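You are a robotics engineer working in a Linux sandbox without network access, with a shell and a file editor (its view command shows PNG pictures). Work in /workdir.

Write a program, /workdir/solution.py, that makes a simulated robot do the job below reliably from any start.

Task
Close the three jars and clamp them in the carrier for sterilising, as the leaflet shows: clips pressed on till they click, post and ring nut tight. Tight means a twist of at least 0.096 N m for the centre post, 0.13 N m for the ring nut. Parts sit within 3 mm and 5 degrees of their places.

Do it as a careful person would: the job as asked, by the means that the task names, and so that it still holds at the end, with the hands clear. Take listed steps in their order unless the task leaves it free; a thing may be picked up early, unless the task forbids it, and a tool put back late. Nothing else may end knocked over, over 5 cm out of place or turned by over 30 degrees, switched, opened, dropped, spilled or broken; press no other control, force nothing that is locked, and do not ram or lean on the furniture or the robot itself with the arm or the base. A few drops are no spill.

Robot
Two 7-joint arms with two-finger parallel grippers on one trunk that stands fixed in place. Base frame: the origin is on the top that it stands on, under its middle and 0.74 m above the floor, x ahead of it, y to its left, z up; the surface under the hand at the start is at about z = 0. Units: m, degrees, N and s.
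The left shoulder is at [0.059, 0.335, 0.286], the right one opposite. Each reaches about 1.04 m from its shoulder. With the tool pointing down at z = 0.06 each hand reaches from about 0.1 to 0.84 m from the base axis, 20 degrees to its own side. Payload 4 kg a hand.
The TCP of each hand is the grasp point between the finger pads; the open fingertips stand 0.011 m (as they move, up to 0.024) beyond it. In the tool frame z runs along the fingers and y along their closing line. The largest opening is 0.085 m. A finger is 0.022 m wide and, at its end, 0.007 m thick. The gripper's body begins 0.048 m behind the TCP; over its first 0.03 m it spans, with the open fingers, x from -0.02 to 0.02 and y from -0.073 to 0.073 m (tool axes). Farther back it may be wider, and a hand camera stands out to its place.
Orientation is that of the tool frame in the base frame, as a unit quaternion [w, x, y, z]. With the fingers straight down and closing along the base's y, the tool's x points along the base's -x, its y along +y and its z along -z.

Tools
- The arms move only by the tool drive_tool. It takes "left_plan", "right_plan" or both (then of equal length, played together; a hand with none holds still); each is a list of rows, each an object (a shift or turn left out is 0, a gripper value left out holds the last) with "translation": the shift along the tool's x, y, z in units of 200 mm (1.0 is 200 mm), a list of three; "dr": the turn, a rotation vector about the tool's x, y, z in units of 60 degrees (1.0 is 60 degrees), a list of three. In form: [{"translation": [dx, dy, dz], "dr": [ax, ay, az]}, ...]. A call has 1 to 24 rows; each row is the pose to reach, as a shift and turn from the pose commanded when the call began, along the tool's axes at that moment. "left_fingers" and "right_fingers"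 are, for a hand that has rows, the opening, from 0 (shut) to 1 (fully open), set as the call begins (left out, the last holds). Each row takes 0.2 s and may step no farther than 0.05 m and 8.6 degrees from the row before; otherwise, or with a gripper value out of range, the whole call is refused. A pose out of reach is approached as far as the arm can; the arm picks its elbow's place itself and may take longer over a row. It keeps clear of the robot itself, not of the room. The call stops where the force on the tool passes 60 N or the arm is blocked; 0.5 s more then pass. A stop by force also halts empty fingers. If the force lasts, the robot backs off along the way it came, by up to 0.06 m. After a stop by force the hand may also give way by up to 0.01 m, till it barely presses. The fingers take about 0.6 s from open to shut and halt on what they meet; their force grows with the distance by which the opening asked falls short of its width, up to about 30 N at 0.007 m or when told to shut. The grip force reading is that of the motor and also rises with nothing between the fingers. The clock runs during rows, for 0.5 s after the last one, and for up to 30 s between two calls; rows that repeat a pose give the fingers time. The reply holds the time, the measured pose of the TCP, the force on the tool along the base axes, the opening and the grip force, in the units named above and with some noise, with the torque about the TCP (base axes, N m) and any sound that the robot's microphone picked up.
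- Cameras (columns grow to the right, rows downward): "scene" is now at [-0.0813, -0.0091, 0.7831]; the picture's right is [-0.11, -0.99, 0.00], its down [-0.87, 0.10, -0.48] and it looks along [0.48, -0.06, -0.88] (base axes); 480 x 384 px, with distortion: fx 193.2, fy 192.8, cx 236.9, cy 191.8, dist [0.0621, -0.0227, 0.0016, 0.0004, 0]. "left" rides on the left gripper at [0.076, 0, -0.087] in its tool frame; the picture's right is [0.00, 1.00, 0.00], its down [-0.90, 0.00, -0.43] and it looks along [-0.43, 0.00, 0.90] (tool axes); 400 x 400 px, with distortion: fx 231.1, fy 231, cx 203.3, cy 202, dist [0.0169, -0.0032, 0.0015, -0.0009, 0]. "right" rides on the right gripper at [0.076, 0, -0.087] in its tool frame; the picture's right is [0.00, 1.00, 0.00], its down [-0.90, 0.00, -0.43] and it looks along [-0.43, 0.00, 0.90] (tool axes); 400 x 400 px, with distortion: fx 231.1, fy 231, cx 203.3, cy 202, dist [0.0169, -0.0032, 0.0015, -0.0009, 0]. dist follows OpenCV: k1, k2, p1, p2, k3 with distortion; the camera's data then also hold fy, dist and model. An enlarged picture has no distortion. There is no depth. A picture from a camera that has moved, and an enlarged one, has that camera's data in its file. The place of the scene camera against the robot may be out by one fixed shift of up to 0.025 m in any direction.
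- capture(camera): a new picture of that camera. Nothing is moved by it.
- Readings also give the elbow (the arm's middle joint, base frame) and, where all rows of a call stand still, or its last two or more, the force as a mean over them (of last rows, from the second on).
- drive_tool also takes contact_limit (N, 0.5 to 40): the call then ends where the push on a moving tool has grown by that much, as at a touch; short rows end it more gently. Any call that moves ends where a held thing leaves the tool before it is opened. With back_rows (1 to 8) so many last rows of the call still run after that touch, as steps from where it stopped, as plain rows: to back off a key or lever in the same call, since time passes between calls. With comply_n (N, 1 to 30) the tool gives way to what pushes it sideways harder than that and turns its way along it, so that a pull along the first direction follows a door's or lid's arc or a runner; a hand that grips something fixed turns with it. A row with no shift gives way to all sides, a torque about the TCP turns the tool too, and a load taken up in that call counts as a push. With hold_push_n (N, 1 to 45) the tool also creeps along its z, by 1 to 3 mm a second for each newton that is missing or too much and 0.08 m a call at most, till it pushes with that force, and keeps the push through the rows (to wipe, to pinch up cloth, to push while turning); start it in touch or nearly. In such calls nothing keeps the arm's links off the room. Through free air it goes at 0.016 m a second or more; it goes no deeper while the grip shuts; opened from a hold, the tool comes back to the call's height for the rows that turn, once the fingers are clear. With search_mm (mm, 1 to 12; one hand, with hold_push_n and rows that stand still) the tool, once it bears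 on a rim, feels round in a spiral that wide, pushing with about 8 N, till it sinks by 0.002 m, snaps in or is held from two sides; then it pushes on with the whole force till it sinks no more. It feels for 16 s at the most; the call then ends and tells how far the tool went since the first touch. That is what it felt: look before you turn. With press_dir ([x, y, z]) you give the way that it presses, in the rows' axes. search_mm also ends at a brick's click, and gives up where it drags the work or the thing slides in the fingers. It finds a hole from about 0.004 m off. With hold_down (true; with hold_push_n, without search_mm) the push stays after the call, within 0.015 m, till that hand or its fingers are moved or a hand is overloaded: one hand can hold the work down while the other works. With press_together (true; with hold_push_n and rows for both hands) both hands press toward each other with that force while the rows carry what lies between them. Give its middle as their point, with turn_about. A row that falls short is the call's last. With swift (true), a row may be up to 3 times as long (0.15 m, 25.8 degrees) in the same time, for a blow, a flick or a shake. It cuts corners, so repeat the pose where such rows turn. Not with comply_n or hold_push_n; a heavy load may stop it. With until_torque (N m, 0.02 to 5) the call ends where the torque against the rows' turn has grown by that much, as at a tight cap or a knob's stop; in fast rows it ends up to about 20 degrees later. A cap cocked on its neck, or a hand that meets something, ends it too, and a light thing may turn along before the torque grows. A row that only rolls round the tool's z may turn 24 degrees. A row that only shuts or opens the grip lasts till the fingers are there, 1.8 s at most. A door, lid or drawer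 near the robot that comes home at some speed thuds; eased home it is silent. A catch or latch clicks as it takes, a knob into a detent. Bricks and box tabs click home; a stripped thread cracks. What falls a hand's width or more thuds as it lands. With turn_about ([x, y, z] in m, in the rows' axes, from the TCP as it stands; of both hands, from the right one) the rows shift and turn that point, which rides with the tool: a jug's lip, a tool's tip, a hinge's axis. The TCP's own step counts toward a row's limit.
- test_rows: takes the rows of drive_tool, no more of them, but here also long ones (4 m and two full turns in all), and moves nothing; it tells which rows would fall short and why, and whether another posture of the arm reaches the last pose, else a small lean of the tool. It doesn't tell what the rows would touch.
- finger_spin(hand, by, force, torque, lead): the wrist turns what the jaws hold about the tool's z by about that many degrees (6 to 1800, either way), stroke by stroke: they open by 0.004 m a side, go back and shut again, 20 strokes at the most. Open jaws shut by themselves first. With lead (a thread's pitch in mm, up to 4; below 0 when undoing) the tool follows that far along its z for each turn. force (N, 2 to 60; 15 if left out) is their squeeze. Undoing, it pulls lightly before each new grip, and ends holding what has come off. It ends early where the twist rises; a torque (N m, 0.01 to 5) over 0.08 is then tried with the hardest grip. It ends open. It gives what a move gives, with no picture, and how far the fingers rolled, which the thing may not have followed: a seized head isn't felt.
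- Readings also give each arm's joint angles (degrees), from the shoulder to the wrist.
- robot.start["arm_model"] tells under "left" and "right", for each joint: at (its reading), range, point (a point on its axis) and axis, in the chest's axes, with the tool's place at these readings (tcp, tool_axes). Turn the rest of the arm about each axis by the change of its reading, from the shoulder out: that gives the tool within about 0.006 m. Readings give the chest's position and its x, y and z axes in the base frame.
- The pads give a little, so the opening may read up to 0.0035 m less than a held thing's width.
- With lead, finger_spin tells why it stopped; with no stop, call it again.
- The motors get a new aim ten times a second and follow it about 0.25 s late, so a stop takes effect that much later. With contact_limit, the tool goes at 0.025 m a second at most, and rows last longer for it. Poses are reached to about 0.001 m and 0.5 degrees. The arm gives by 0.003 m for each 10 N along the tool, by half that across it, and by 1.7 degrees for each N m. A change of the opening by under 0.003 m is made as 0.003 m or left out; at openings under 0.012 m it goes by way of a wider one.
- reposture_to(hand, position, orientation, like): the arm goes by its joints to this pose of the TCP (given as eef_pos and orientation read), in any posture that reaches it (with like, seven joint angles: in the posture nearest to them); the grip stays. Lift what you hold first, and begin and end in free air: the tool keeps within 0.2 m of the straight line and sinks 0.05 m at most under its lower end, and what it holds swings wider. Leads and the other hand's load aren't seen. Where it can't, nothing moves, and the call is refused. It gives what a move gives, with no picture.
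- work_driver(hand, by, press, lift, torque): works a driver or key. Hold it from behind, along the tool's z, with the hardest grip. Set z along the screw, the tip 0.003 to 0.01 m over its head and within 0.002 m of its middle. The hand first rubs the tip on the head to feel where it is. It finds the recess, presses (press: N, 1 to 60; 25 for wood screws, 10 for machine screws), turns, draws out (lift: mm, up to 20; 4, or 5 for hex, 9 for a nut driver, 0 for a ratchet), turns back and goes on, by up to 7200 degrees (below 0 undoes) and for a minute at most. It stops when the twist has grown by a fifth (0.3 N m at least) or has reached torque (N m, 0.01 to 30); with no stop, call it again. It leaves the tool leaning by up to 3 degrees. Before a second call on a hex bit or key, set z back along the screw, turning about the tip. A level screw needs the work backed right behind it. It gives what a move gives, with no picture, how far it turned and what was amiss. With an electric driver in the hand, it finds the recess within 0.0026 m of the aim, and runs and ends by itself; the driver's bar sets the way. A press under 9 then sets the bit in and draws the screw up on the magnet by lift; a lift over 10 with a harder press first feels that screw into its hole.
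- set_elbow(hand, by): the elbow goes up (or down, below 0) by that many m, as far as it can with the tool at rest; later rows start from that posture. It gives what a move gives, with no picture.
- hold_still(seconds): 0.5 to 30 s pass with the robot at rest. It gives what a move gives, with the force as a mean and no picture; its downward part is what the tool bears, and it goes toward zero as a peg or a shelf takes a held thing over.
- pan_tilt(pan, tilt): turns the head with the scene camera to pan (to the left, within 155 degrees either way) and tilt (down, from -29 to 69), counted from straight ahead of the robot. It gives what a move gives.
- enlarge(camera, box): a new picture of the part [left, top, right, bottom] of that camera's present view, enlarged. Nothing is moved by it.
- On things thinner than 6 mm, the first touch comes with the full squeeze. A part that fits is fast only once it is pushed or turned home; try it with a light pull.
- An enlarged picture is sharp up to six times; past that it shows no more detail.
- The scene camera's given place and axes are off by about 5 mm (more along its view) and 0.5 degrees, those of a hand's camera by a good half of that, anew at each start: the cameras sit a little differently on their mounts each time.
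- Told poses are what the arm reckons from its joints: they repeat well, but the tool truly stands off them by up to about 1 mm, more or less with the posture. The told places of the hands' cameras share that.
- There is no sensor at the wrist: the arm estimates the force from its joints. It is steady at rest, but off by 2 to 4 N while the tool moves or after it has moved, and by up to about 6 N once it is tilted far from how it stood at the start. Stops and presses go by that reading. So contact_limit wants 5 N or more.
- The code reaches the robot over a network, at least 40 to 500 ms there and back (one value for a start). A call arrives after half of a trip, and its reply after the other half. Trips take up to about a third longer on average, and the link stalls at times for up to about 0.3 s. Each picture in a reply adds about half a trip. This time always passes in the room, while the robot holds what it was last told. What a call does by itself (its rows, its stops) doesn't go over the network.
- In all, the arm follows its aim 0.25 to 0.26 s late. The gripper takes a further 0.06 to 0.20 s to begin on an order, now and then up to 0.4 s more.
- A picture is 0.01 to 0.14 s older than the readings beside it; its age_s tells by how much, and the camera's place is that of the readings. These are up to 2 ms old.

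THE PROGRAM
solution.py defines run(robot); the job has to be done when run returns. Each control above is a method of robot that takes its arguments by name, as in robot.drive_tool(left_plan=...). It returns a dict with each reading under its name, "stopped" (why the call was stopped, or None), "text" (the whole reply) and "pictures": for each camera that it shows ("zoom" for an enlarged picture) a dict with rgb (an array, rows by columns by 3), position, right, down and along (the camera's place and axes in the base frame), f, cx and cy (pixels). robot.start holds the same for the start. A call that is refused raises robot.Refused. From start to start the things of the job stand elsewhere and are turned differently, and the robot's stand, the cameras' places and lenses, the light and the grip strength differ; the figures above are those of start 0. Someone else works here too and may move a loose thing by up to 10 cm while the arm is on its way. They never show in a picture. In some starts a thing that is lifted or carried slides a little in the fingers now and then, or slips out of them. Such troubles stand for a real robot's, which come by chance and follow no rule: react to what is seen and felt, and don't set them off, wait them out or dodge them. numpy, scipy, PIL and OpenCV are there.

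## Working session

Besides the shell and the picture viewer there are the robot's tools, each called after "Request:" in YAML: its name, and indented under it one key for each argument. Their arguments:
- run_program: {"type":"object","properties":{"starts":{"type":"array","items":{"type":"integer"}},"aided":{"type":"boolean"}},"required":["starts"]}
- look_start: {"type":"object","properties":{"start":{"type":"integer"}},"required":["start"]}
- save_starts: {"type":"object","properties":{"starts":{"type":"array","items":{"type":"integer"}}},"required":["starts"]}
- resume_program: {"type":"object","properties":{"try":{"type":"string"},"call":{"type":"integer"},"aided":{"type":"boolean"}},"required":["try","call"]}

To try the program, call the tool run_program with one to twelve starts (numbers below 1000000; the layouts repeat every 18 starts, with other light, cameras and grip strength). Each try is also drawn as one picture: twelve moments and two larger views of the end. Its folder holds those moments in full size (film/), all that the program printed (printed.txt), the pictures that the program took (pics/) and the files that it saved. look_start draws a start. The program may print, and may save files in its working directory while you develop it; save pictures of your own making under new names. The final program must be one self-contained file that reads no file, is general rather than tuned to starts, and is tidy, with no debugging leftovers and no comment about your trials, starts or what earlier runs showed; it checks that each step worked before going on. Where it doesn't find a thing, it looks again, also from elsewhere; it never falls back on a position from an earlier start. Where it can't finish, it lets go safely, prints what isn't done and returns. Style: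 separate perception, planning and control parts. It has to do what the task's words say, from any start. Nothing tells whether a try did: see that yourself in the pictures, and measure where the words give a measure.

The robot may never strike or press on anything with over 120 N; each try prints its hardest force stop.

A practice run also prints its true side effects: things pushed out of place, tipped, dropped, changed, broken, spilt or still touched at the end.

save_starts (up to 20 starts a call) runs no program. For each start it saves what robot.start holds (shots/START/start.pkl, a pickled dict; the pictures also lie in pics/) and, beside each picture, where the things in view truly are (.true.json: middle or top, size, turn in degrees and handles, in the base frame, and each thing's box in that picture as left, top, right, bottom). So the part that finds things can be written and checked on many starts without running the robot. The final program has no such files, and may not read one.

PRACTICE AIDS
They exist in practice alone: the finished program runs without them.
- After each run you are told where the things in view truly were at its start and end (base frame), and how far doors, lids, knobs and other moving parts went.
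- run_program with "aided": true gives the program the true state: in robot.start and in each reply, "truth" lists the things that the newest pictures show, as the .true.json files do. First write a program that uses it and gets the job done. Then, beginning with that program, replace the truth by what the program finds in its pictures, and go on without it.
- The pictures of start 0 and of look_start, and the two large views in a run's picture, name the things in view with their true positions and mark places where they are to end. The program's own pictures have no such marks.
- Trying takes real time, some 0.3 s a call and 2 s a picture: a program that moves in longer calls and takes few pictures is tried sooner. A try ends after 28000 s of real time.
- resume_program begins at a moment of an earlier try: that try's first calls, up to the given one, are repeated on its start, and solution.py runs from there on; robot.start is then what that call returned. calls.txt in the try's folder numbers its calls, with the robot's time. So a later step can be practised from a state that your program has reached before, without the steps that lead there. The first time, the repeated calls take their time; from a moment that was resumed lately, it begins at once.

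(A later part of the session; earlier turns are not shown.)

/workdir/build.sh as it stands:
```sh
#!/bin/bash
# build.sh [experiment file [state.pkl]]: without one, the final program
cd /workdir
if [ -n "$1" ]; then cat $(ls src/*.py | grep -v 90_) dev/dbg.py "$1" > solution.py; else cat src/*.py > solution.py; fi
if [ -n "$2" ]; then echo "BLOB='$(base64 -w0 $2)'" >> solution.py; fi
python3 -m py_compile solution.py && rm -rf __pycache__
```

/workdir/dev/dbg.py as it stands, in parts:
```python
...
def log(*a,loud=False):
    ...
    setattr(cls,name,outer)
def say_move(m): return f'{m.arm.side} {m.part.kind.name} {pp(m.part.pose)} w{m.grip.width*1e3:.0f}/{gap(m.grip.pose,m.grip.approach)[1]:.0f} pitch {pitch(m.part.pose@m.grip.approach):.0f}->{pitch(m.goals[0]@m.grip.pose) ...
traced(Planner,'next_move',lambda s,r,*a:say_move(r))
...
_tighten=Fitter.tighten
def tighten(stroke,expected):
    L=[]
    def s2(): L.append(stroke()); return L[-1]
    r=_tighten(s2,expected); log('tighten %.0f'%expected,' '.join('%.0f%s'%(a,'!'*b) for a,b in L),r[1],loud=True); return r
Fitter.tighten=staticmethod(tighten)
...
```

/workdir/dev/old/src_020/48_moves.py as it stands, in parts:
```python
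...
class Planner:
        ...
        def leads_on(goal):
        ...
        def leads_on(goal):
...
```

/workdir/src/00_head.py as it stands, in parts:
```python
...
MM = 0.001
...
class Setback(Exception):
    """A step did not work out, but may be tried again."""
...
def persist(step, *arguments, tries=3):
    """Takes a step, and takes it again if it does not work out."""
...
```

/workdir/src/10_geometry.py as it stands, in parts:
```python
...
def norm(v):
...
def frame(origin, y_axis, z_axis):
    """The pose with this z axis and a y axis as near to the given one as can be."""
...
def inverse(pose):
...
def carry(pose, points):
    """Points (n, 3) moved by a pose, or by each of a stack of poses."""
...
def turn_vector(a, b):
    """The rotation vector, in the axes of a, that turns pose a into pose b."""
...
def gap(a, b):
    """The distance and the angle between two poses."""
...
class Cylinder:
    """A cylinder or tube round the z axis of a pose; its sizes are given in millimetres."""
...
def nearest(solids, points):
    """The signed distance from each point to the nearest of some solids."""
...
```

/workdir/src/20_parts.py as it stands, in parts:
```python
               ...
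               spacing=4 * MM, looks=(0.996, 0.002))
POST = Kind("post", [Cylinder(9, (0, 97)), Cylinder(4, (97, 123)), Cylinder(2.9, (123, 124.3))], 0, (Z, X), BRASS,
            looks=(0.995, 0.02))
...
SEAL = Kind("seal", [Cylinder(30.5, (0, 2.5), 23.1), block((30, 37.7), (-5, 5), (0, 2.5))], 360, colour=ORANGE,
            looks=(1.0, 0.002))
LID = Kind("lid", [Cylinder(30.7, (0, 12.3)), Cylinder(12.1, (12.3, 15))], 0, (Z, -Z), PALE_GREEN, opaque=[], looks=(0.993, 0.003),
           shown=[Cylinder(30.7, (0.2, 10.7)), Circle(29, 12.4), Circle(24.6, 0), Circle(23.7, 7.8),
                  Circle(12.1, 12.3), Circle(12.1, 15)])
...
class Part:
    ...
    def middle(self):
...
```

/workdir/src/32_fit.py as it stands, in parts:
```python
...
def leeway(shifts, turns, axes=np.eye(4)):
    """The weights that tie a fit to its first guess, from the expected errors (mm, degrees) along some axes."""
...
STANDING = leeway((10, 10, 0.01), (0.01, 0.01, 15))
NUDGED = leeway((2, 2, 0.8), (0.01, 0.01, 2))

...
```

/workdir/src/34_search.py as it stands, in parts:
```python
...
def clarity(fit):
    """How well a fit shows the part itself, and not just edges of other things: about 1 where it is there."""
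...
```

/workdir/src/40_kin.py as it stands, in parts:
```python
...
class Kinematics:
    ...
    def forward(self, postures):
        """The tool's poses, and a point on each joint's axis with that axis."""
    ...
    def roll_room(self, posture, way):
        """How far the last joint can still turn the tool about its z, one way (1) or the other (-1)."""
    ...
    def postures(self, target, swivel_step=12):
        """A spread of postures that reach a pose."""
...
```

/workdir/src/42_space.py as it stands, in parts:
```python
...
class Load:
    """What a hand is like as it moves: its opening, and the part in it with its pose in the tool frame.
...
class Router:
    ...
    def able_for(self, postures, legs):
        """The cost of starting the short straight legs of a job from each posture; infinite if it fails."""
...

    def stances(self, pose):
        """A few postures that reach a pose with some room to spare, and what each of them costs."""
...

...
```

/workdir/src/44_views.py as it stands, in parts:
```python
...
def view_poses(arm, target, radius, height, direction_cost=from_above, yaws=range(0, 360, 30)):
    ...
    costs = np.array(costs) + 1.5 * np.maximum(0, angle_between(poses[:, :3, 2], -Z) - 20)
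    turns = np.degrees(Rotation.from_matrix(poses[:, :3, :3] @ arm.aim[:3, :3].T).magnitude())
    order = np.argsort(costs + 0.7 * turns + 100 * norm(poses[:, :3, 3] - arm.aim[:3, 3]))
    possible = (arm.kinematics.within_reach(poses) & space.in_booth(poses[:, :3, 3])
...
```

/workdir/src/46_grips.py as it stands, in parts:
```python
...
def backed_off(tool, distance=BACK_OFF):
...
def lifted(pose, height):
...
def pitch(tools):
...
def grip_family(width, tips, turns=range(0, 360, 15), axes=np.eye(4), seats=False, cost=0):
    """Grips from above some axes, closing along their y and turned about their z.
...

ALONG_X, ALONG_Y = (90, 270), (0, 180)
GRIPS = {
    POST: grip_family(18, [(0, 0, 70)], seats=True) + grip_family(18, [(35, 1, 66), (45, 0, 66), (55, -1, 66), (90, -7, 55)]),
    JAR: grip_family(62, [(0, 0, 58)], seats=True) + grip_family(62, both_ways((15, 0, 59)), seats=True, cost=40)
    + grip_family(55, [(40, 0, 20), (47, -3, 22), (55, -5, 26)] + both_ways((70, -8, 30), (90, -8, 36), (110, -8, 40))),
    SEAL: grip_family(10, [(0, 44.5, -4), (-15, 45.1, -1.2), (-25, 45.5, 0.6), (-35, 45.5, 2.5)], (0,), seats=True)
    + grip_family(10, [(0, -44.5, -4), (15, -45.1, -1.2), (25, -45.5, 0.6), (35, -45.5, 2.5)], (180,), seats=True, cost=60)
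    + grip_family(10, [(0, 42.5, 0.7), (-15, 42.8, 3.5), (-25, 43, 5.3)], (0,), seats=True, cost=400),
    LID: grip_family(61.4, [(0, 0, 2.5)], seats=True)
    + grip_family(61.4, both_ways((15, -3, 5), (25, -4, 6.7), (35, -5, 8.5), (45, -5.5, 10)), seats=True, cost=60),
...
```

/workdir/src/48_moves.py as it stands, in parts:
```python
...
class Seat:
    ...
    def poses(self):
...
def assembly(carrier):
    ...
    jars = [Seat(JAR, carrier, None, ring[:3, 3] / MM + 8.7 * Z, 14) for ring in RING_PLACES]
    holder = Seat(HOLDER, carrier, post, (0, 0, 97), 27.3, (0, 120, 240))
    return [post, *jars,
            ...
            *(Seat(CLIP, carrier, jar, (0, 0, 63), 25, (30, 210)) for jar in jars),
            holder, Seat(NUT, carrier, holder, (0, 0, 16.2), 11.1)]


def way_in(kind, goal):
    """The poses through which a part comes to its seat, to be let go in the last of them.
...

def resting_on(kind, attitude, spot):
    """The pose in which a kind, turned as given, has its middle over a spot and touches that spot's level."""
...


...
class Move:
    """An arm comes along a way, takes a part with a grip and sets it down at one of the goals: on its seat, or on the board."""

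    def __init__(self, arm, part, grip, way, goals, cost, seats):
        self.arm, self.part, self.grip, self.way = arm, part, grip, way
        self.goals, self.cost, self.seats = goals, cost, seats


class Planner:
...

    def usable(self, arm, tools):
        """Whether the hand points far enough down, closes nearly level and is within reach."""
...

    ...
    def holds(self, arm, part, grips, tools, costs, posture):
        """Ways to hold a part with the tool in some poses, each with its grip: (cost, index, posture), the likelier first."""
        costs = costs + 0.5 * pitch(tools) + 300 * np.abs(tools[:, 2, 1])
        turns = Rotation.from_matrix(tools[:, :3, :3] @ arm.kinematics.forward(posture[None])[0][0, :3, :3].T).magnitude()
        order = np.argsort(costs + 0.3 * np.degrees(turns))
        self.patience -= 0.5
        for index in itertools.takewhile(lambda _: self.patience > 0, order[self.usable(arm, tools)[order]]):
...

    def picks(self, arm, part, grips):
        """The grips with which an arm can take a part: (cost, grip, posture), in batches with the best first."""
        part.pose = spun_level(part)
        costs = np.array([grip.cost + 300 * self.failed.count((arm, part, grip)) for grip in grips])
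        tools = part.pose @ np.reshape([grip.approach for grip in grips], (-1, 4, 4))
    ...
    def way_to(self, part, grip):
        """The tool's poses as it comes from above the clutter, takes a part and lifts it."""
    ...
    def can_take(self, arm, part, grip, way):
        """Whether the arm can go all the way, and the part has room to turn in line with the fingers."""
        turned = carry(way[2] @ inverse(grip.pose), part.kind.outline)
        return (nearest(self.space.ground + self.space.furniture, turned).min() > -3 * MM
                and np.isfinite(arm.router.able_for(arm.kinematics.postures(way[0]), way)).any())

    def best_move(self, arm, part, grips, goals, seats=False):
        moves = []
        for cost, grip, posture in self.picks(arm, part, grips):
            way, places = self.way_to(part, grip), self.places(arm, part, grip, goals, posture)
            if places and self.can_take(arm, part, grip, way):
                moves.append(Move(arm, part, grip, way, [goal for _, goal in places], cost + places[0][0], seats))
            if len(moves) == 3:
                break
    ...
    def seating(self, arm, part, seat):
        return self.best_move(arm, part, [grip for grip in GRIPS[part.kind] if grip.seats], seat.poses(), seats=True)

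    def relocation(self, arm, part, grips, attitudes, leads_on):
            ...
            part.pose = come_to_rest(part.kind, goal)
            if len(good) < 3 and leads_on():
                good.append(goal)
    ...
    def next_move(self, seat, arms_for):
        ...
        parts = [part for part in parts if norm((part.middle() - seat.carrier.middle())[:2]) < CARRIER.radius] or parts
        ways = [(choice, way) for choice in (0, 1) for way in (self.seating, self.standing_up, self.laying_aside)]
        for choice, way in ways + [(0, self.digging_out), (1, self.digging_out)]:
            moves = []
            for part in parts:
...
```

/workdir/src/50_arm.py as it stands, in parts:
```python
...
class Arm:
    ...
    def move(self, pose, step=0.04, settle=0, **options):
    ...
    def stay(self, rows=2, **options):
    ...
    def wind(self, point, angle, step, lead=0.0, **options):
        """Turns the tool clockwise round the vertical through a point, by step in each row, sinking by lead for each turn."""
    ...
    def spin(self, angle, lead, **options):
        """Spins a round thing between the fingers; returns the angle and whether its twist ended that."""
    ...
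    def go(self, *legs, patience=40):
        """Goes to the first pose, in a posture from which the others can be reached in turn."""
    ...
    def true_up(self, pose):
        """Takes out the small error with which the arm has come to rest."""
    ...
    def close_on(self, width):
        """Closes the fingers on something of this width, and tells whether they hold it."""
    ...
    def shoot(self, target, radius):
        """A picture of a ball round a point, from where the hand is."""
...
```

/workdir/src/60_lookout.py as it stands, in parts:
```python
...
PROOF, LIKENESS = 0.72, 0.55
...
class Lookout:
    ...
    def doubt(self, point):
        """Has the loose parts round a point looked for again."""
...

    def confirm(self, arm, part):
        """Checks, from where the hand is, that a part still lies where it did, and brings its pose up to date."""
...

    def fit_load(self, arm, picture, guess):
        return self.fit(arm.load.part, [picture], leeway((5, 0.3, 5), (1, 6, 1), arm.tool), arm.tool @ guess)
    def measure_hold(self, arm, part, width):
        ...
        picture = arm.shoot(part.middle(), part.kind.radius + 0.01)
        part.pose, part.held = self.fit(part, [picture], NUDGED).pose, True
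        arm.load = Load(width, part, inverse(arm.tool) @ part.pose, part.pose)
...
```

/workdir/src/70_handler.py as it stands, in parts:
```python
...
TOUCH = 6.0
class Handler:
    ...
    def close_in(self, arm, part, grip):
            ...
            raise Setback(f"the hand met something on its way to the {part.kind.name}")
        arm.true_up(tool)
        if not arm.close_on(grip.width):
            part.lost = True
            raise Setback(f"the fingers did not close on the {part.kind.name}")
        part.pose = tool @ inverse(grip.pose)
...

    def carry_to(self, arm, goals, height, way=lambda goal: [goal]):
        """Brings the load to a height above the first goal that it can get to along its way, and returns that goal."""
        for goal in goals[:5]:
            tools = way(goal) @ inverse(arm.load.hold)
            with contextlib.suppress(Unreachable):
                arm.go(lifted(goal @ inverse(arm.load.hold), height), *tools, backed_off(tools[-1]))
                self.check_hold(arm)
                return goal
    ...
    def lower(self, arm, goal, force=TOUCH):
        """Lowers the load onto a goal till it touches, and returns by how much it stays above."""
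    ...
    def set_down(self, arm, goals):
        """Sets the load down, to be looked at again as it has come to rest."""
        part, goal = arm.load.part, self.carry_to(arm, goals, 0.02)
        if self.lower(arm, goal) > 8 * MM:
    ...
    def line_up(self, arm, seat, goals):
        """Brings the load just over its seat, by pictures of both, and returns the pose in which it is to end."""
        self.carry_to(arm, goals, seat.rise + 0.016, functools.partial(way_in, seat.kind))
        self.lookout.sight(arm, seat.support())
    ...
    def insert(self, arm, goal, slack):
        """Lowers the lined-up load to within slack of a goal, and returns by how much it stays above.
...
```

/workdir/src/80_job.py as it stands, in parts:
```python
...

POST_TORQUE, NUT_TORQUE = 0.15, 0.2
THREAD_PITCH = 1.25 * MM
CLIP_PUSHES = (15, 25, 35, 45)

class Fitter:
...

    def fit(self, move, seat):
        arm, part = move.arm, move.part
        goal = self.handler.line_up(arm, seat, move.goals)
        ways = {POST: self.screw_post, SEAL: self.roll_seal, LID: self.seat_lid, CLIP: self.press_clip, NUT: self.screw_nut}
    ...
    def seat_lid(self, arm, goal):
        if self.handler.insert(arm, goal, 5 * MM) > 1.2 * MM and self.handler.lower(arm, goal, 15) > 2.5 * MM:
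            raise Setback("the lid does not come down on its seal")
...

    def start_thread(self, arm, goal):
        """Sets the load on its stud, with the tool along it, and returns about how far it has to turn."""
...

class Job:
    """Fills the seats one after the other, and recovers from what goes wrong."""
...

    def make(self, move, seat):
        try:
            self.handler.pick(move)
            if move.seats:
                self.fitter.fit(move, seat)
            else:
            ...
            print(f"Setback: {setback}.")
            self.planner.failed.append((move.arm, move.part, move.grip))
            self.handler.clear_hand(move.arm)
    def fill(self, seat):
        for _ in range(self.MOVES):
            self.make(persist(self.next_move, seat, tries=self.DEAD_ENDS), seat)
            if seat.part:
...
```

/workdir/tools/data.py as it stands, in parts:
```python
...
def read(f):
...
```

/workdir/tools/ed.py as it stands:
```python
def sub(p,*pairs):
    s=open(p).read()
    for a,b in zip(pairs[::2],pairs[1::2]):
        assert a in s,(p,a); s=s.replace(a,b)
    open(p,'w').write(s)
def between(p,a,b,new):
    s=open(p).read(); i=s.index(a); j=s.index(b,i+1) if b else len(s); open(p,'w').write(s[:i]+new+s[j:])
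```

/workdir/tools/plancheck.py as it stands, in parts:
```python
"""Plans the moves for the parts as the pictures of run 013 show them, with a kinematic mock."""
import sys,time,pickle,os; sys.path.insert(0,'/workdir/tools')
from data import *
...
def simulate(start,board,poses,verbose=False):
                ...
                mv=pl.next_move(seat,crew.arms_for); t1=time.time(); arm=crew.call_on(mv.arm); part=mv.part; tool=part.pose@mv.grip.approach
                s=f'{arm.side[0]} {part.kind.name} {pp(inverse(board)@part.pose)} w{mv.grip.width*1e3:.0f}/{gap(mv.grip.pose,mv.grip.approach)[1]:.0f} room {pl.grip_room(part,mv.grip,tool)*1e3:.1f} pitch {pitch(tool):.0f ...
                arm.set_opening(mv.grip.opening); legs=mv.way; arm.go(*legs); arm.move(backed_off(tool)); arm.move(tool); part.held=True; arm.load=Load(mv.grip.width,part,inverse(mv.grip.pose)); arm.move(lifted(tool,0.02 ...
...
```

```bash
cd /workdir && cat > /tmp/e1.py <<'E'
import sys; sys.path.insert(0,'/workdir/tools')
from ed import *
# ---- parts, seats
sub('src/20_parts.py','Cylinder(9, (0, 97)), Cylinder(4, (97, 123))','Cylinder(9, (0, 97.5)), Cylinder(4, (97.5, 123))')
sub('src/32_fit.py','NUDGED = leeway((2, 2, 0.8), (0.01, 0.01, 2))','NUDGED = leeway((2, 2, 1.5), (0.01, 0.01, 2))')
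# ---- grips
between('src/46_grips.py','    SEAL: grip_family','    LID: grip_family','''    SEAL: grip_family(10, TAB_TIPS, (0,), seats=True)
    + grip_family(10, [(-lean, -x, z) for lean, x, z in TAB_TIPS], (180,), seats=True, cost=60)
    + grip_family(10, [(0, 44.5, 0.7), (-15, 44, 3.5)], (0,), seats=True, cost=400)
    + grip_family(10, [(0, -44.5, 0.7), (15, -44, 3.5)], (180,), seats=True, cost=460),
''')
sub('src/46_grips.py','ALONG_X, ALONG_Y = (90, 270), (0, 180)\n','ALONG_X, ALONG_Y = (90, 270), (0, 180)\nTAB_TIPS = [(0, 44.5, -4), (-15, 45.1, -1.2), (-25, 45.5, 0.6), (-29, 45.5, 1.4), (-35, 45.5, 2.5)]\n')
# ---- router
sub('src/42_space.py','''    def stances(self, pose):''','''    def can_follow(self, legs):
        return np.isfinite(self.able_for(self.kinematics.postures(legs[0]), legs)).any()

    def stances(self, pose):''')
# ---- planner
p='src/48_moves.py'
sub(p,'(0, 0, 97), 27.3','(0, 0, 98.5), 25.8','(0, 0, 16.2), 11.1','(0, 0, 16.2), 10.6',
'''def resting_on(''','''def way_down(goal, grip, seat=None):
    """The tool's poses as it sets a part down, on its seat or on the board, and draws back."""
    tools = (way_in(seat.kind, goal) if seat else [goal]) @ grip
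    return [lifted(goal @ grip, seat.rise + 0.016 if seat else 0.02), *tools, backed_off(tools[-1])]


def resting_on(''',
'''    """An arm comes along a way, takes a part with a grip and sets it down at one of the goals: on its seat, or on the board."""

    def __init__(self, arm, part, grip, way, goals, cost, seats):
        self.arm, self.part, self.grip, self.way = arm, part, grip, way
        self.goals, self.cost, self.seats = goals, cost, seats
''','''    """An arm comes along a way, takes a part with a grip and sets it down at one of the goals, maybe on a seat."""

    def __init__(self, arm, part, grip, way, goals, cost, seat):
        self.arm, self.part, self.grip, self.way = arm, part, grip, way
        self.goals, self.cost, self.seat = goals, cost, seat
''',
'''    def usable(self, arm, tools):''','''    def shun(self, move):
        """Makes moves dear that take or leave a part much as this one did."""
        self.failed += [(move.arm, move.way[2]), (move.arm, move.goals[0] @ move.grip.pose)]

    def failures(self, arm, tools):
        return sum((norm(tools[:, :3, 3] - tool[:3, 3]) < 0.03) & (turns_between(tools, tool) < 25)
                   for other, tool in self.failed if other is arm)

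    def usable(self, arm, tools):''',
'''        costs = costs + 0.5 * pitch(tools) + 300 * np.abs(tools[:, 2, 1])
        turns = Rotation.from_matrix(tools[:, :3, :3] @ arm.kinematics.forward(posture[None])[0][0, :3, :3].T).magnitude()
        order = np.argsort(costs + 0.3 * np.degrees(turns))
''','''        costs = costs + 0.5 * pitch(tools) + 300 * np.abs(tools[:, 2, 1]) + 200 * self.failures(arm, tools)
        order = np.argsort(costs + 0.3 * turns_between(tools, arm.kinematics.forward(posture[None])[0][0]))
''',
'np.array([grip.cost + 300 * self.failed.count((arm, part, grip)) for grip in grips])','np.array([grip.cost for grip in grips])',
'''        return (nearest(self.space.ground + self.space.furniture, turned).min() > -3 * MM
                and np.isfinite(arm.router.able_for(arm.kinematics.postures(way[0]), way)).any())
''','''        return nearest(self.space.ground + self.space.furniture, turned).min() > -3 * MM and arm.router.can_follow(way)
''',
'''    def best_move(self, arm, part, grips, goals, seats=False):
        moves = []
        for cost, grip, posture in self.picks(arm, part, grips):
            way, places = self.way_to(part, grip), self.places(arm, part, grip, goals, posture)
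            if places and self.can_take(arm, part, grip, way):
                moves.append(Move(arm, part, grip, way, [goal for _, goal in places], cost + places[0][0], seats))
''','''    def best_move(self, arm, part, grips, goals, seat=None):
        moves = []
        for cost, grip, posture in self.picks(arm, part, grips):
            way, places = self.way_to(part, grip), self.places(arm, part, grip, goals, posture)
            if not (places and self.can_take(arm, part, grip, way)):
                continue
            while places and not arm.router.can_follow(way_down(places[0][1], grip.pose, seat)):
                del places[0]
            if places:
                moves.append(Move(arm, part, grip, way, [goal for _, goal in places], cost + places[0][0], seat))
''',
'seat.poses(), seats=True)','seat.poses(), seat)',
'            if len(good) < 3 and leads_on():','            if len(good) < 3 and arm.router.can_follow(way_down(goal, move.grip.pose)) and leads_on():',
'''        ways = [(choice, way) for choice in (0, 1) for way in (self.seating, self.standing_up, self.laying_aside)]
        for choice, way in ways + [(0, self.digging_out), (1, self.digging_out)]:
''','''        stages = (self.seating,), (self.standing_up, self.laying_aside), (self.digging_out,)
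        for choice, way in (pair for ways in stages for pair in itertools.product((0, 1), ways)):
''')
sub('src/44_views.py','''    turns = np.degrees(Rotation.from_matrix(poses[:, :3, :3] @ arm.aim[:3, :3].T).magnitude())
    order = np.argsort(costs + 0.7 * turns + 100''','''    order = np.argsort(costs + 0.7 * turns_between(poses, arm.aim) + 100''')
# ---- lookout
p='src/60_lookout.py'
between(p,'    def confirm(','    def fit_load(','''    def glance(self, part, picture):
        """Fits a part to one picture; returns the fit and the part's pose, whose height one picture does not tell."""
        fit = self.fit(part, [picture], NUDGED)
        return fit, lifted(fit.pose, part.pose[2, 3] - fit.pose[2, 3])

    def confirm(self, arm, part):
        """Checks, from where the hand is, that a part still lies where it did, and brings its pose up to date."""
        fit, pose = self.glance(part, arm.shoot(part.middle(), part.kind.radius + 0.01))
        distance, angle = gap(part.pose, pose)
        if clarity(fit) < LIKENESS or distance > 4 * MM or angle > 5:
            part.lost = True
            raise Setback(f"the {part.kind.name} is not where it was")
        part.pose = pose

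    def sight(self, arm, part):
        """Measures a part of the assembly from where the hand is. If it does not show, the carrier is in doubt."""
        fit, pose = self.glance(part, arm.shoot(part.middle(), part.kind.radius + 0.005))
        checked, self.carrier_checked = self.carrier_checked, False
        if fit.score > 0.25:
            part.pose = pose
        elif not checked:
            self.carrier.lost = True
            raise Setback("the carrier is not where it was")

''')
sub(p,'part.pose, part.held = self.fit(part, [picture], NUDGED).pose, True','part.pose, part.held = self.glance(part, picture)[1], True')
# ---- handler
p='src/70_handler.py'
sub(p,'''        arm.true_up(tool)
        if not arm.close_on''','''        arm.true_up(tool)
        if part.kind is SEAL and nearest(self.space.ground, carry(tool, arm.load.corners)).min() < 1.5 * MM:
            arm.move(lifted(tool, -4 * MM), step=1 * MM, contact_limit=TOUCH)
        if not arm.close_on''',
'''    def carry_to(self, arm, goals, height, way=lambda goal: [goal]):
        """Brings the load to a height above the first goal that it can get to along its way, and returns that goal."""
        for goal in goals[:5]:
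            tools = way(goal) @ inverse(arm.load.hold)
            with contextlib.suppress(Unreachable):
                arm.go(lifted(goal @ inverse(arm.load.hold), height), *tools, backed_off(tools[-1]))
''','''    def carry_to(self, arm, goals, seat=None):
        """Brings the load above the first goal at which it can be set down, and returns that goal."""
        for goal in goals[:5]:
            with contextlib.suppress(Unreachable):
                arm.go(*way_down(goal, inverse(arm.load.hold), seat))
''',
'self.carry_to(arm, goals, 0.02)','self.carry_to(arm, goals)',
'self.carry_to(arm, goals, seat.rise + 0.016, functools.partial(way_in, seat.kind))','self.carry_to(arm, goals, seat)')
# ---- job
p='src/80_job.py'
sub(p,'''POST_TORQUE, NUT_TORQUE = 0.15, 0.2
THREAD_PITCH = 1.25 * MM
''','''POST_TORQUE, NUT_TORQUE = 0.18, 0.3
THREAD_PITCH, POST_THREAD, NUT_THREAD = 1.25 * MM, 5 * MM, 7.5 * MM
''','''    def fit(self, move, seat):
        arm, part = move.arm, move.part
''','''    def fit(self, move):
        arm, part, seat = move.arm, move.part, move.seat
''','''> 1.2 * MM and self.handler.lower(arm, goal, 15) > 2.5 * MM''','''> 1.5 * MM and self.handler.lower(arm, goal, 15) > 3 * MM''',
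'''    def make(self, move, seat):''','''    def make(self, move):''','''            if move.seats:
                self.fitter.fit(move, seat)''','''            if move.seat:
                self.fitter.fit(move)''','self.planner.failed.append((move.arm, move.part, move.grip))','self.planner.shun(move)',
'self.make(persist(self.next_move, seat, tries=self.DEAD_ENDS), seat)','self.make(persist(self.next_move, seat, tries=self.DEAD_ENDS))')
between(p,'    def start_thread(','class Job:','''    def start_thread(self, arm, goal, thread):
        """Sets the load on its stud, with the tool along it."""
        self.handler.insert(arm, goal, thread + 4 * MM)
        load, tool = arm.load, arm.aim
        if pitch(tool) > 1.5 or norm(load.hold[:2, 3]) > 2 * MM:
            arm.stay(1, opening=load.opening + 0.012)
            arm.move(frame(np.r_[load.part.pose[:2, 3], tool[2, 3]], tool[:3, 1], -Z), step=2 * MM, settle=1)
            arm.load = Load(load.opening, load.part, inverse(arm.tool) @ load.part.pose, load.origin)

    @staticmethod
    def tighten(stroke, thread):
        """Makes strokes, telling each how far there is still to turn, till the twist ends three in a row.

        Returns the angle, and whether that came at the thread's end.
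        """
        turned, stops, full = 0, 0, 360 * thread / THREAD_PITCH
        while stops < 3 and turned < full + 720:
            angle, stopped = stroke(0 if stops else full - turned)
            turned += max(angle, 5)
            stops = stops + 1 if stopped and angle < 10 else int(stopped)
        return turned, stops == 3 and turned > full - 540

    def screw_post(self, arm, goal):
        self.start_thread(arm, goal, POST_THREAD)
        turned, tight = self.tighten(lambda _: arm.spin(720, THREAD_PITCH, torque=POST_TORQUE), POST_THREAD)
        if not tight:
            while turned > -360 and not arm.holds(arm.load.opening):
                turned -= max(abs(arm.spin(-720, THREAD_PITCH)[0]), 90)
            arm.close_on(arm.load.opening)
            raise Setback("the post does not screw down")

    @staticmethod
    def turn_nut(arm, axis, angle, step, torque):
        """Takes a fresh hold of the nut's ring, half a turn back if the wrist needs that, and turns it by up to angle.

        Returns how far it turned, and whether the twist ended that.
        """
        way = np.sign(angle)
        if arm.kinematics.roll_room(arm.posture, way) < 100:
            arm.stay(1, opening=0.05)
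            arm.wind(axis, -180 * way, 7.5)
        else:
            arm.stay(1, opening=0.016)
        if not arm.close_on(arm.load.opening):
            raise Setback("the fingers did not close on the nut's ring")
        before, angle = arm.tool, way * np.clip(arm.kinematics.roll_room(arm.posture, way) - 15, 30, abs(angle))
        stopped = arm.wind(axis, angle, step, THREAD_PITCH, until_torque=torque)["stopped"]
        return gap(before, arm.tool)[1], bool(stopped)

    def screw_nut(self, arm, goal):
        """Runs the nut down in long strokes, and does the last half turn slowly, so that its twist is felt in time."""
        def stroke(left):
            if left > 210:
                return self.turn_nut(arm, axis, min(left - 170, 170), 7.1, 1.5 * NUT_TORQUE)
            return self.turn_nut(arm, axis, 54, 2.25, NUT_TORQUE)

        self.start_thread(arm, goal, NUT_THREAD)
        axis = arm.load.part.pose[:3, 3]
        turned, tight = self.tighten(stroke, NUT_THREAD)
        if not tight:
            while turned > -180:
                turned -= max(self.turn_nut(arm, axis, -170, 7.1, 1.0)[0], 30)
            raise Setback("the nut does not screw down")


''')
sub('dev/dbg.py','''"SEAT" if m.seats''','''"SEAT" if m.seat''','''def tighten(stroke,expected):
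    L=[]
    def s2(): L.append(stroke()); return L[-1]
    r=_tighten(s2,expected); log('tighten %.0f'%expected,' '.join('%.0f%s'%(a,'!'*b) for a,b in L),r[1],loud=True); return r''','''def tighten(stroke,thread):
    L=[]
    def s2(left): L.append(stroke(left)); return L[-1]
    r=_tighten(s2,thread); log('strokes',' '.join('%.0f%s'%(a,'!'*b) for a,b in L)); log('tighten %.0f'%r[0],' '.join('%.0f%s'%(a,'!'*b) for a,b in L if b),r[1],loud=True); return r''')
sub('tools/st.py','mv.seats','mv.seat')
s=open('tools/plancheck.py').read().replace('mv.seats','mv.seat'); open('tools/plancheck.py','w').write(s)
E
python /tmp/e1.py; grep -n "^def " src/10_geometry.py; grep -n "def gap" -B8 -A8 src/10_geometry.py
```

```text
5:def norm(v):
10:def unit(v):
15:def wrap(angle, period=360.0):
19:def heading(angle):
23:def bearing(v):
27:def angle_between(a, b):
31:def shift(x, y=None, z=None):
37:def turn(axis, angle):
43:def frame(origin, y_axis, z_axis):
52:def inverse(pose):
56:def carry(pose, points):
63:def twist(vector):
70:def turn_vector(a, b):
75:def gap(a, b):
80:def turned_about(pose, point, axis, angle):
84:def line(a, b, step=0.04, angle=7.5, extra_turns=0):
100:def polyline(poses, **spacing):
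104:def ticks(low, high, spacing):
110:def grid(*axes):
114:def spokes(radius, spacing):
119:def edge_rows(pose, points, tangents, bulge=0.0):
214:def moved(solid, pose):
220:def nearest(solids, points):
67-    return pose
68-
69-
70-def turn_vector(a, b):
71-    """The rotation vector, in the axes of a, that turns pose a into pose b."""
72-    return Rotation.from_matrix(a[:3, :3].T @ b[:3, :3]).as_rotvec(degrees=True)
73-
74-
75:def gap(a, b):
76-    """The distance and the angle between two poses."""
77-    return norm(a[:3, 3] - b[:3, 3]), norm(turn_vector(a, b))
78-
79-
80-def turned_about(pose, point, axis, angle):
81-    return shift(point) @ turn(axis, angle) @ shift(-np.asarray(point)) @ pose
82-
83-
```

```bash
cd /workdir && python - <<'E'
import sys; sys.path.insert(0,'/workdir/tools')
from ed import *
sub('src/10_geometry.py','''def gap(a, b):
    """The distance and the angle between two poses."""
    return norm(a[:3, 3] - b[:3, 3]), norm(turn_vector(a, b))
''','''def turns_between(a, b):
    """The angles by which poses are turned against each other."""
    return np.degrees(np.arccos(np.clip(((a[..., :3, :3] * b[..., :3, :3]).sum((-1, -2)) - 1) / 2, -1, 1)))


def gap(a, b):
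    """The distance and the angle between two poses."""
    return norm(a[:3, 3] - b[:3, 3]), norm(turn_vector(a, b))
''')
E
./build.sh && python tools/lint.py; export OMP_NUM_THREADS=1; (time python tools/plancheck.py 18 19 20 21 2>&1 | cut -c1-200 > /tmp/pcA.txt) 2>&1 | grep real & (time python tools/plancheck.py 23 24 25 26 2>&1 | cut -c1-200 > /tmp/pcB.txt) 2>&1 | grep real; wait; cat /tmp/pcA.txt /tmp/pcB.txt
```

```text
unused ['slanted']
unknown attributes ['Refused', 'start', 'vertices']
unread attributes []
lines 2509 longest 135 over 120: 26
real	4m49.773s
real	5m57.300s
   r clip (-153,-311,18|y121 t90) w68/0 room 4.8 pitch 45->45 DOWN (0,-270,10|y-30 t0) cost 251 cpu 2.5+0.7 sim 22
   r clip (68,-261,17|y82 t89) w14/0 room 3.6 pitch 1->0 DOWN (34,-178,17|y54 t90) cost 470 cpu 18.3+0.2 sim 14
   r clip (34,-178,17|y54 t90) w68/0 room 3.5 pitch 35->55 DOWN (0,-230,10|y30 t0) cost 366 cpu 1.4+1.9 sim 34
   r clip (0,-230,10|y30 t0) w18/0 room 30.0 pitch 0->0 SEAT (-17,0,82|y90 t0) cost 169 cpu 0.2+1.1 sim 25
   l clip (-72,-267,17|y-70 t89) w68/0 room 3.0 pitch 1->0 DOWN (68,198,17|y-66 t90) cost 543 cpu 21.1+1.4 sim 26
   l clip (68,198,17|y-66 t90) w68/0 room 3.5 pitch 45->45 DOWN (50,190,10|y-30 t0) cost 307 cpu 2.0+0.3 sim 16
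   l nut (-180,48,15|y88 t91) w28/0 room 7.0 pitch 19->53 DOWN (5,199,15|y-30 t22) cost 426 cpu 4.5+0.3 sim 20
0 sim 368
   r clip (60,-353,18|y165 t91) w68/0 room 4.4 pitch 56->35 DOWN (0,-150,10|y-120 t0) cost 236 cpu 2.5+0.2 sim 16
   r clip (-34,-232,18|y14 t89) w14/0 room 4.5 pitch 15->15 DOWN (-20,-228,17|y84 t90) cost 485 cpu 10.2+0.3 sim 16
   r clip (-20,-228,17|y84 t90) w68/0 room 3.5 pitch 45->45 DOWN (0,-270,10|y-30 t0) cost 272 cpu 1.9+0.2 sim 16
   FAIL clip there is no free way for the left arm l clip (-102,-320,17|y4 t89) w68/0 room 3.5 pitch 21->20 DOWN (30,192,17|y84 t90) cost 629
   l nut (-107,9,28|y151 t106) w28/0 room 5.9 pitch 20->19 DOWN (10,167,27|y-156 t106) cost 732 cpu 8.5+0.3 sim 15
   l nut (10,167,27|y-156 t106) w28/0 room 5.1 pitch 33->53 DOWN (-41,195,15|y-60 t22) cost 532 cpu 2.5+0.9 sim 31
1 sim 328
   r clip (-53,-261,17|y-172 t90) w68/0 room 3.6 pitch 45->45 DOWN (0,-270,10|y-30 t0) cost 298 cpu 1.9+0.7 sim 26
   r clip (99,-349,17|y84 t91) w4/33 room 6.2 pitch 17->0 DOWN (-16,-178,17|y54 t90) cost 856 cpu 15.7+0.2 sim 13
   r clip (-16,-178,17|y54 t90) w68/0 room 3.5 pitch 35->55 DOWN (0,-270,10|y0 t0) cost 350 cpu 1.6+0.3 sim 15
   l clip (-135,-351,25|y-108 t117) w4/33 room 9.2 pitch 27->45 DOWN (-62,174,17|y144 t90) cost 884 cpu 14.3+1.1 sim 30
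   l clip (-62,174,17|y144 t90) w68/0 room 3.5 pitch 55->35 DOWN (50,190,10|y120 t0) cost 279 cpu 2.1+0.3 sim 16
   l nut (-125,130,27|y38 t106) w28/0 room 13.1 pitch 1->1 DOWN (25,193,27|y84 t106) cost 390 cpu 8.3+0.2 sim 14
   l nut (25,193,27|y84 t106) w28/0 room 8.6 pitch 31->53 DOWN (-41,195,15|y-60 t22) cost 330 cpu 5.5+0.4 sim 20
2 sim 366
   l post (-110,69,11|y-13 t0) w18/0 room 30.0 pitch 0->0 SEAT (40,0,24|y-15 t0) cost 43 cpu 0.5+3.5 sim 34
   l jar (-132,163,12|y-7 t0) w62/0 room 30.0 pitch 0->0 SEAT (68,-49,19|y60 t0) cost 84 cpu 0.6+1.1 sim 29
   FAIL lid no lid can be reached 
   FAIL clip no way with load l clip (-91,-278,17|y-88 t88) w14/0 room 4.0 pitch 29->28 DOWN (58,172,17|y-156 t90) cost 556 (retry) (retry) (retry) l clip (-91,-278,17|y-88 t88) w14/0 room 4.0 pitch 2
   FAIL clip there is no free way for the left arm l clip (68,-302,18|y-36 t89) w14/0 room 4.8 pitch 28->28 DOWN (-58,208,17|y24 t90) cost 553
   FAIL clip there is no free way for the left arm l clip (68,-302,18|y-36 t89) w14/0 room 4.8 pitch 28->28 DOWN (-58,208,17|y24 t90) cost 553
   FAIL holder there is no free way for the left arm l holder (-101,-75,9|y-0 t0) w28/0 room 6.6 pitch 0->0 SEAT (40,0,123|y60 t0) cost 72
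   FAIL nut there is no free way for the left arm l nut (-141,33,30|y-90 t121) w28/0 room 12.9 pitch 16->1 DOWN (23,200,27|y-66 t106) cost 393
3 sim 196
   l jar (104,165,11|y-10 t0) w62/0 room 23.8 pitch 0->0 SEAT (68,49,19|y-45 t0) cost 41 cpu 1.8+0.6 sim 25
   FAIL clip no way with load l clip (45,-307,18|y-39 t89) w4/0 room 4.2 pitch 31->30 DOWN (118,198,17|y-66 t90) cost 694 (retry) (retry) (retry) l clip (45,-307,18|y-39 t89) w4/0 room 4.2 pitch 31->3
   FAIL clip there is no free way for the left arm l clip (-71,-342,20|y-14 t108) w4/0 room 3.0 pitch 43->60 DOWN (62,206,17|y-36 t90) cost 775
   FAIL clip there is no free way for the left arm l clip (-71,-342,20|y-14 t108) w4/0 room 3.0 pitch 43->60 DOWN (62,206,17|y-36 t90) cost 775
   FAIL holder there is no free way for the left arm l holder (-101,-75,11|y0 t0) w28/0 room 8.1 pitch 0->0 SEAT (40,0,123|y60 t0) cost 67
   FAIL nut there is no free way for the left arm l nut (-117,10,10|y90 t0) w6/0 room 3.4 pitch 25->25 DOWN (0,190,10|y90 t0) cost 171
5 sim 193
   l jar (183,174,27|y-0 t88) w55/0 room 22.1 pitch 2->3 DOWN (15,170,38|y30 t87) cost 327 cpu 10.8+0.2 sim 14
   l jar (15,170,38|y30 t87) w55/0 room 20.1 pitch 32->55 DOWN (-50,190,10|y-120 t0) cost 137 cpu 2.8+0.3 sim 21
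   l jar (-184,152,27|y-172 t87) w55/0 room 18.8 pitch 23->23 DOWN (-65,170,38|y-150 t87) cost 353 cpu 5.4+0.1 sim 12
   l jar (-65,170,38|y-150 t87) w55/0 room 19.9 pitch 17->60 DOWN (-93,150,15|y180 t10) cost 197 cpu 2.8+0.2 sim 13
   r lid (-108,-199,10|y8 t0) w61/0 room 4.0 pitch 35->35 SEAT (68,-49,92|y-135 t0) cost 429 cpu 0.7+1.2 sim 25
   r clip (-47,-296,17|y93 t89) w68/0 room 3.5 pitch 44->45 DOWN (0,-230,10|y-60 t0) cost 367 cpu 2.0+2.2 sim 40
   r clip (36,-355,16|y-90 t90) w14/0 room 3.8 pitch 20->28 DOWN (8,-288,17|y-156 t90) cost 555 cpu 4.9+0.3 sim 18
   r clip (8,-288,17|y-156 t90) w68/0 room 3.5 pitch 55->35 DOWN (0,-270,10|y-30 t0) cost 329 cpu 1.6+1.4 sim 41
   FAIL clip no way with load l clip (-128,-322,17|y-126 t88) w14/0 room 3.6 pitch 29->28 DOWN (-2,170,17|y174 t90) cost 556 (retry) (retry) (retry) l clip (-128,-322,17|y-126 t88) w14/0 room 3.6 pitc
   l nut (-114,9,10|y90 t0) w6/0 room 6.3 pitch 25->25 DOWN (0,190,10|y60 t0) cost 168 cpu 1.3+0.2 sim 12
6 sim 417
   l seal (-92,290,18|y180 t0) w10/0 room 3.2 pitch 29->29 SEAT (68,-49,89|y-60 t0) cost 421 cpu 0.2+2.2 sim 28
   r clip (-0,-290,10|y90 t1) w14/0 room 8.7 pitch 30->30 DOWN (50,-190,10|y30 t0) cost 142 cpu 2.3+0.2 sim 15
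   r clip (67,-305,17|y-169 t90) w68/0 room 3.2 pitch 45->45 DOWN (50,-270,10|y-30 t0) cost 318 cpu 1.7+0.5 sim 22
   l clip (-50,-342,25|y-32 t116) w4/0 room 11.0 pitch 35->35 DOWN (11,205,35|y-31 t116) cost 777 cpu 14.4+2.9 sim 38
   l clip (11,207,17|y-33 t90) w68/0 room 3.5 pitch 45->45 DOWN (100,190,10|y-30 t0) cost 369 cpu 2.5+0.8 sim 31
   l nut (-174,121,13|y69 t91) w28/0 room 2.9 pitch 19->53 DOWN (-41,155,15|y-60 t22) cost 524 cpu 2.4+0.8 sim 25
7 sim 395
   l jar (-118,157,12|y-15 t0) w62/0 room 30.0 pitch 0->0 SEAT (-17,0,19|y30 t0) cost 75 cpu 0.6+0.8 sim 30
   l jar (177,158,28|y2 t87) w55/0 room 13.8 pitch 3->3 DOWN (15,170,38|y30 t87) cost 307 cpu 5.4+0.2 sim 13
   l jar (15,170,38|y30 t87) w55/0 room 20.6 pitch 40->47 DOWN (50,190,10|y-90 t0) cost 202 cpu 2.7+0.4 sim 23
   r clip (100,-355,18|y165 t90) w18/0 room 4.6 pitch 0->0 DOWN (38,-246,17|y144 t90) cost 601 cpu 16.0+0.2 sim 14
   r clip (38,-246,17|y144 t90) w68/0 room 3.5 pitch 45->45 DOWN (50,-230,10|y-30 t0) cost 322 cpu 2.4+0.2 sim 16
   r clip (-25,-298,18|y19 t89) w4/0 room 4.1 pitch 16->15 DOWN (-16,-178,17|y54 t90) cost 692 cpu 7.6+1.1 sim 18
   r clip (-62,-372,18|y-176 t91) w68/0 room 4.7 pitch 56->35 DOWN (-50,150,10|y-90 t0) cost 270 cpu 2.9+1.1 sim 24
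   r clip (-16,-178,17|y54 t90) w68/0 room 3.5 pitch 35->55 DOWN (0,-270,10|y0 t0) cost 350 cpu 1.4+0.4 sim 21
   r nut (-170,50,14|y152 t89) w28/0 room 2.7 pitch 24->53 DOWN (-9,-185,15|y60 t22) cost 626 cpu 2.0+1.3 sim 31
   r nut (0,-190,10|y60 t0) w6/0 room 21.0 pitch 0->0 SEAT (40,0,139|y75 t0) cost 109 cpu 0.5+0.9 sim 27
8 sim 413
```

```bash
cd /workdir; cat tools/pc2.py; cat tools/mock.py
```

```text
"""A planning scene in which all seats before a kind are filled."""
import sys; sys.path.insert(0,'/workdir/tools')
from plancheck import *
np.set_printoptions(precision=1,suppress=True,linewidth=200)
def setup(layout,kind,filled=0,src=None):
    board,poses=src or pickle.load(open(f'/workdir/runs/013_start{18+layout}/poses.pkl','rb'))
    m=mock.Mock(layout,G); crew=Crew(Link(m),board); sp=crew.space
    carrier=Part(CARRIER,board@CARRIER_ON_BOARD); carrier.fitted=True
    sp.parts=[carrier]+[Part(K[n],p) for n,p in poses]+[Part(STICKS,p) for n,p in poses if n=='seal']
    for arm in sorted(crew.arms,key=lambda a:a.side): crew.send_to_rest(arm)
    for seat in assembly(carrier):
        if seat.kind is kind:
            if not filled: return crew,sp,Planner(sp),seat
            filled-=1
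        loose=sp.loose(seat.kind)
        if loose and seat.kind is not kind: sp.parts.remove(loose[0])
        seat.part=Part(seat.kind,seat.poses()[0]); seat.part.fitted=True; sp.parts.append(seat.part)
def why(crew,pl,part,grips=None):
    sp=crew.space
    print('part',part.kind.name,pp(inverse(sp.board)@part.pose))
    part.pose=spun_level(part)
    for arm in crew.arms:
        for i,g in enumerate(grips or GRIPS[part.kind]):
            tool=part.pose@g.pose
            if pitch(tool)<65 and abs(tool[2,1])<0.6:
                room=pl.grip_room(part,g,tool); st=arm.router.stances(tool)
                if room>-0.002: print(' ',arm.side[0],i,'w%.0f pitch %.0f slope %.0f az %.0f room %.1f stances %d'%(g.width*1e3,pitch(tool),np.degrees(np.arcsin(tool[2,1])),bearing(-tool[:3,2]),room*1e3,len(st[0])),'cost %.0f'%st[1].min() if len(st[0]) else '',bool(pl.usable(arm,tool[None])[0]))
def limit(sp,part,g,tool):
    out=[]
    for w,tools in ((g.width,[tool,lifted(tool,0.02)]),(g.opening,[backed_off(tool,b) for b in (0,0.015,0.03,BACK_OFF)])):
        load=empty_hand(w); tools=np.array(tools); c=carry(tools,load.corners)
        for i,s in enumerate(sp.furniture+sp.ground):
            d=s.distance(c).min(0)+(0.002 if i>=len(sp.furniture) else -0.002); out.append((d.min(),'f%d/h%d'%(i,d.argmin()//8)))
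        for o in sp.standing([part]):
            out.append((nearest(load.solids,carry(inverse(tools)@o.pose,o.kind.surface)).min(),o.kind.name))
    d,n=min(out); return '%.1f %s'%(d*1e3,n)
def arm_limit(sp,arm,tool):
    P=arm.kinematics.postures(tool)
    if not len(P): return 'noIK'
    slack=arm.kinematics.slack(P); room=sp.arm_room(arm,P); ok=slack>8
    if not ok.any(): return 'slack %.0f j%d'%(slack.max(),np.minimum(P-arm.kinematics.low,arm.kinematics.high-P)[slack.argmax()].argmin()+1)
    q=P[ok][room[ok].argmax()]; _,c,r=sp.balls(arm,q[None]); c=c[0]; n=len(sp.LINK_BALLS); out=[]
    for i,s in enumerate(sp.furniture): d=s.distance(c[:n])-r[:n]; out.append((d.min(),'f%d/b%d'%(i,d.argmin())))
    d=nearest(sp.columns,c[7:])-r[7:]; out.append((d.min(),'col/b%d'%(7+d.argmin())))
    o=[a for a in sp.arms if a is not arm][0]; d=norm(c[:,None]-sp.balls(o,(o.rest_posture if arm.resting else o.posture)[None])[1][0])-r-r[:,None]-0.02; out.append((d.min(),'other b%d-%d'%np.unravel_index(d.argmin(),d.shape)))
    d=norm(c[n:,None]-c[None,:4])-r[:4]-r[n:,None]; out.append((d.min(),'own'))
    d,w=min(out); return '%.0f(%.0f) %s'%(room[ok].max()*1e3,d*1e3,w)
def show(crew,sp,pl,part,n=6,least=-1):
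    print(part.kind.name,pp(inverse(sp.board)@part.pose),carry(inverse(sp.board),part.middle())*1e3,'axes',part.pose[:3,:3].T.round(2).tolist())
    R=[]; part.pose=spun_level(part)
    for i,g in enumerate(GRIPS[part.kind]):
        tool=part.pose@getattr(g,'approach',g.pose)
        if pitch(tool)<60 and abs(tool[2,1])<0.6: R.append((pl.grip_room(part,g,tool),i,g,tool))
    R=[r for r in sorted(R,key=lambda r:-r[0]) if r[0]>least]
    for r,i,g,tool in R[::max(1,len(R)//n)] if least>-1 else R[:n]:
        print('  ',i,'w%.0f pitch %.0f slope %.0f az %.0f camaz %.0f'%(g.width*1e3,pitch(tool),np.degrees(np.arcsin(tool[2,1])),bearing(-tool[:3,2]),bearing(tool[:3,0])),limit(sp,part,g,tool),[arm_limit(sp,a,tool) for a in crew.arms])
def best(crew,sp,pl,part,n=6,least=0.0,grips=None):
    print(part.kind.name,pp(inverse(sp.board)@part.pose),carry(inverse(sp.board),part.middle())*1e3)
    part.pose=spun_level(part); R=[]
    for i,g in enumerate(grips or GRIPS[part.kind]):
        tool=part.pose@getattr(g,'approach',g.pose)
        if pitch(tool)<62 and abs(tool[2,1])<0.65:
            r=pl.grip_room(part,g,tool)
            if r>least:
                rooms=[]
                for a in crew.arms:
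                    P=a.kinematics.postures(tool); P=P[a.kinematics.slack(P)>8] if len(P) else P
                    rooms.append(sp.arm_room(a,P).max() if len(P) else -1)
                R.append((min(max(rooms),0.02)+min(r,0.005)*3,i,g,tool))
    print('  ',len(R),'with room')
    for r,i,g,tool in sorted(R,key=lambda r:-r[0])[:n]:
        print('  ',i,'w%.0f pitch %.0f slope %.0f az %.0f camaz %.0f'%(g.width*1e3,pitch(tool),np.degrees(np.arcsin(tool[2,1])),bearing(-tool[:3,2]),bearing(tool[:3,0])),limit(sp,part,g,tool),[arm_limit(sp,a,tool) for a in crew.arms])
"""Kinematic stand-in for the robot: python3 tools/mock.py START"""
import pickle,sys,time,numpy as np
from scipy.spatial.transform import Rotation
class Mock:
    class Refused(Exception): pass
    def __init__(s,start,G,verbose=False):
        s.G=G; s.start=pickle.load(open(f'/workdir/shots/{start}/start.pkl','rb')); s.t=0; s.verbose=verbose; s.calls=0
        import json
        import truths; s.start['truth']=truths.things(start)
        s.k={h:G['Kinematics'](s.start['arm_model'][h],G['shift'](s.start['chest position'])) for h in('left','right')}
        s.q={h:np.array(s.start[h+'_joint angles']) for h in s.k}; s.open={h:0.085 for h in s.k}
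        s.aim={h:s.k[h].forward(s.q[h][None])[0][0] for h in s.k}
    def reply(s,dt):
        s.t+=dt; s.calls+=1; r={'stopped':None,'text':'','time_s':round(s.t,1),'pictures':{},'truth':s.start['truth']}
        for h in s.k:
            T=s.k[h].forward(s.q[h][None])[0][0]
            r.update({h+'_eef_pos':T[:3,3].round(4).tolist(),h+'_orientation':np.roll(Rotation.from_matrix(T[:3,:3]).as_quat(),1).round(3).tolist(),h+'_joint angles':s.q[h].round(1).tolist(),h+'_opening':s.open[h],h+'_wrist_force':[0,0,0],h+'_moment':[0,0,0],h+'_gripper_force':0})
        return r
    def drive_tool(s,**k):
        for h in s.k:
            if h+'_plan' in k:
                rows=k[h+'_plan']; assert 1<=len(rows)<=24; prev=s.aim[h]; A=prev
                for row in rows:
                    T=A@s.G['twist'](np.r_[np.array(row['translation'])*0.2,np.radians(np.array(row['dr'])*60)])
                    d,a=s.G['gap'](prev,T)
                    if d>0.05 or a>8.6: raise s.Refused(f'step {d} {a}')
                    for _ in range(4): s.q[h]=s.k[h].nudge(s.q[h][None],T)[0][0]
                    if s.k[h].slack(s.q[h])<0: print('MOCK joint limit',h,s.q[h].round())
                    prev=T
                s.aim[h]=prev
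                if h+'_fingers' in k: s.open[h]=k[h+'_fingers']*0.085
                if s.verbose: print('   drive',h,len(rows),s.q[h].round())
        return s.reply(0.8+0.2*len(rows))
    def reposture_to(s,hand,position,orientation,like):
        d=np.abs(s.q[hand]-like).max(); s.q[hand]=np.array(like); s.aim[hand]=s.k[hand].forward(s.q[hand][None])[0][0]
        if s.verbose: print('   swing',hand,s.q[hand].round())
        return s.reply(1+d/19)
    def enlarge(s,camera,box):
        d=dict(s.start['pictures'][camera])
        if camera!='scene':
            G=s.G; T0=s.k[camera].forward(np.array([s.start[camera+'_joint angles']]))[0][0]
            C=s.k[camera].forward(s.q[camera][None])[0][0]@np.linalg.inv(T0)@G['frame'](d['position'],d['down'],d['along'])
            d.update(position=C[:3,3],right=C[:3,0],down=C[:3,1],along=C[:3,2])
        s.t+=0.4; return {'pictures':{'zoom':d},'truth':s.start['truth']}
    def __getattr__(s,n): return lambda **k: s.reply(0.5)
if __name__=='__main__':
    G={}; exec(compile(open('/workdir/solution.py').read(),'solution.py','exec'),G)
    m=Mock(int(sys.argv[1]),G,len(sys.argv)>2); t=time.time(); G['run'](m); print('MOCK done: cpu %.1f sim %.0f calls %d'%(time.time()-t,m.t,m.calls))
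```

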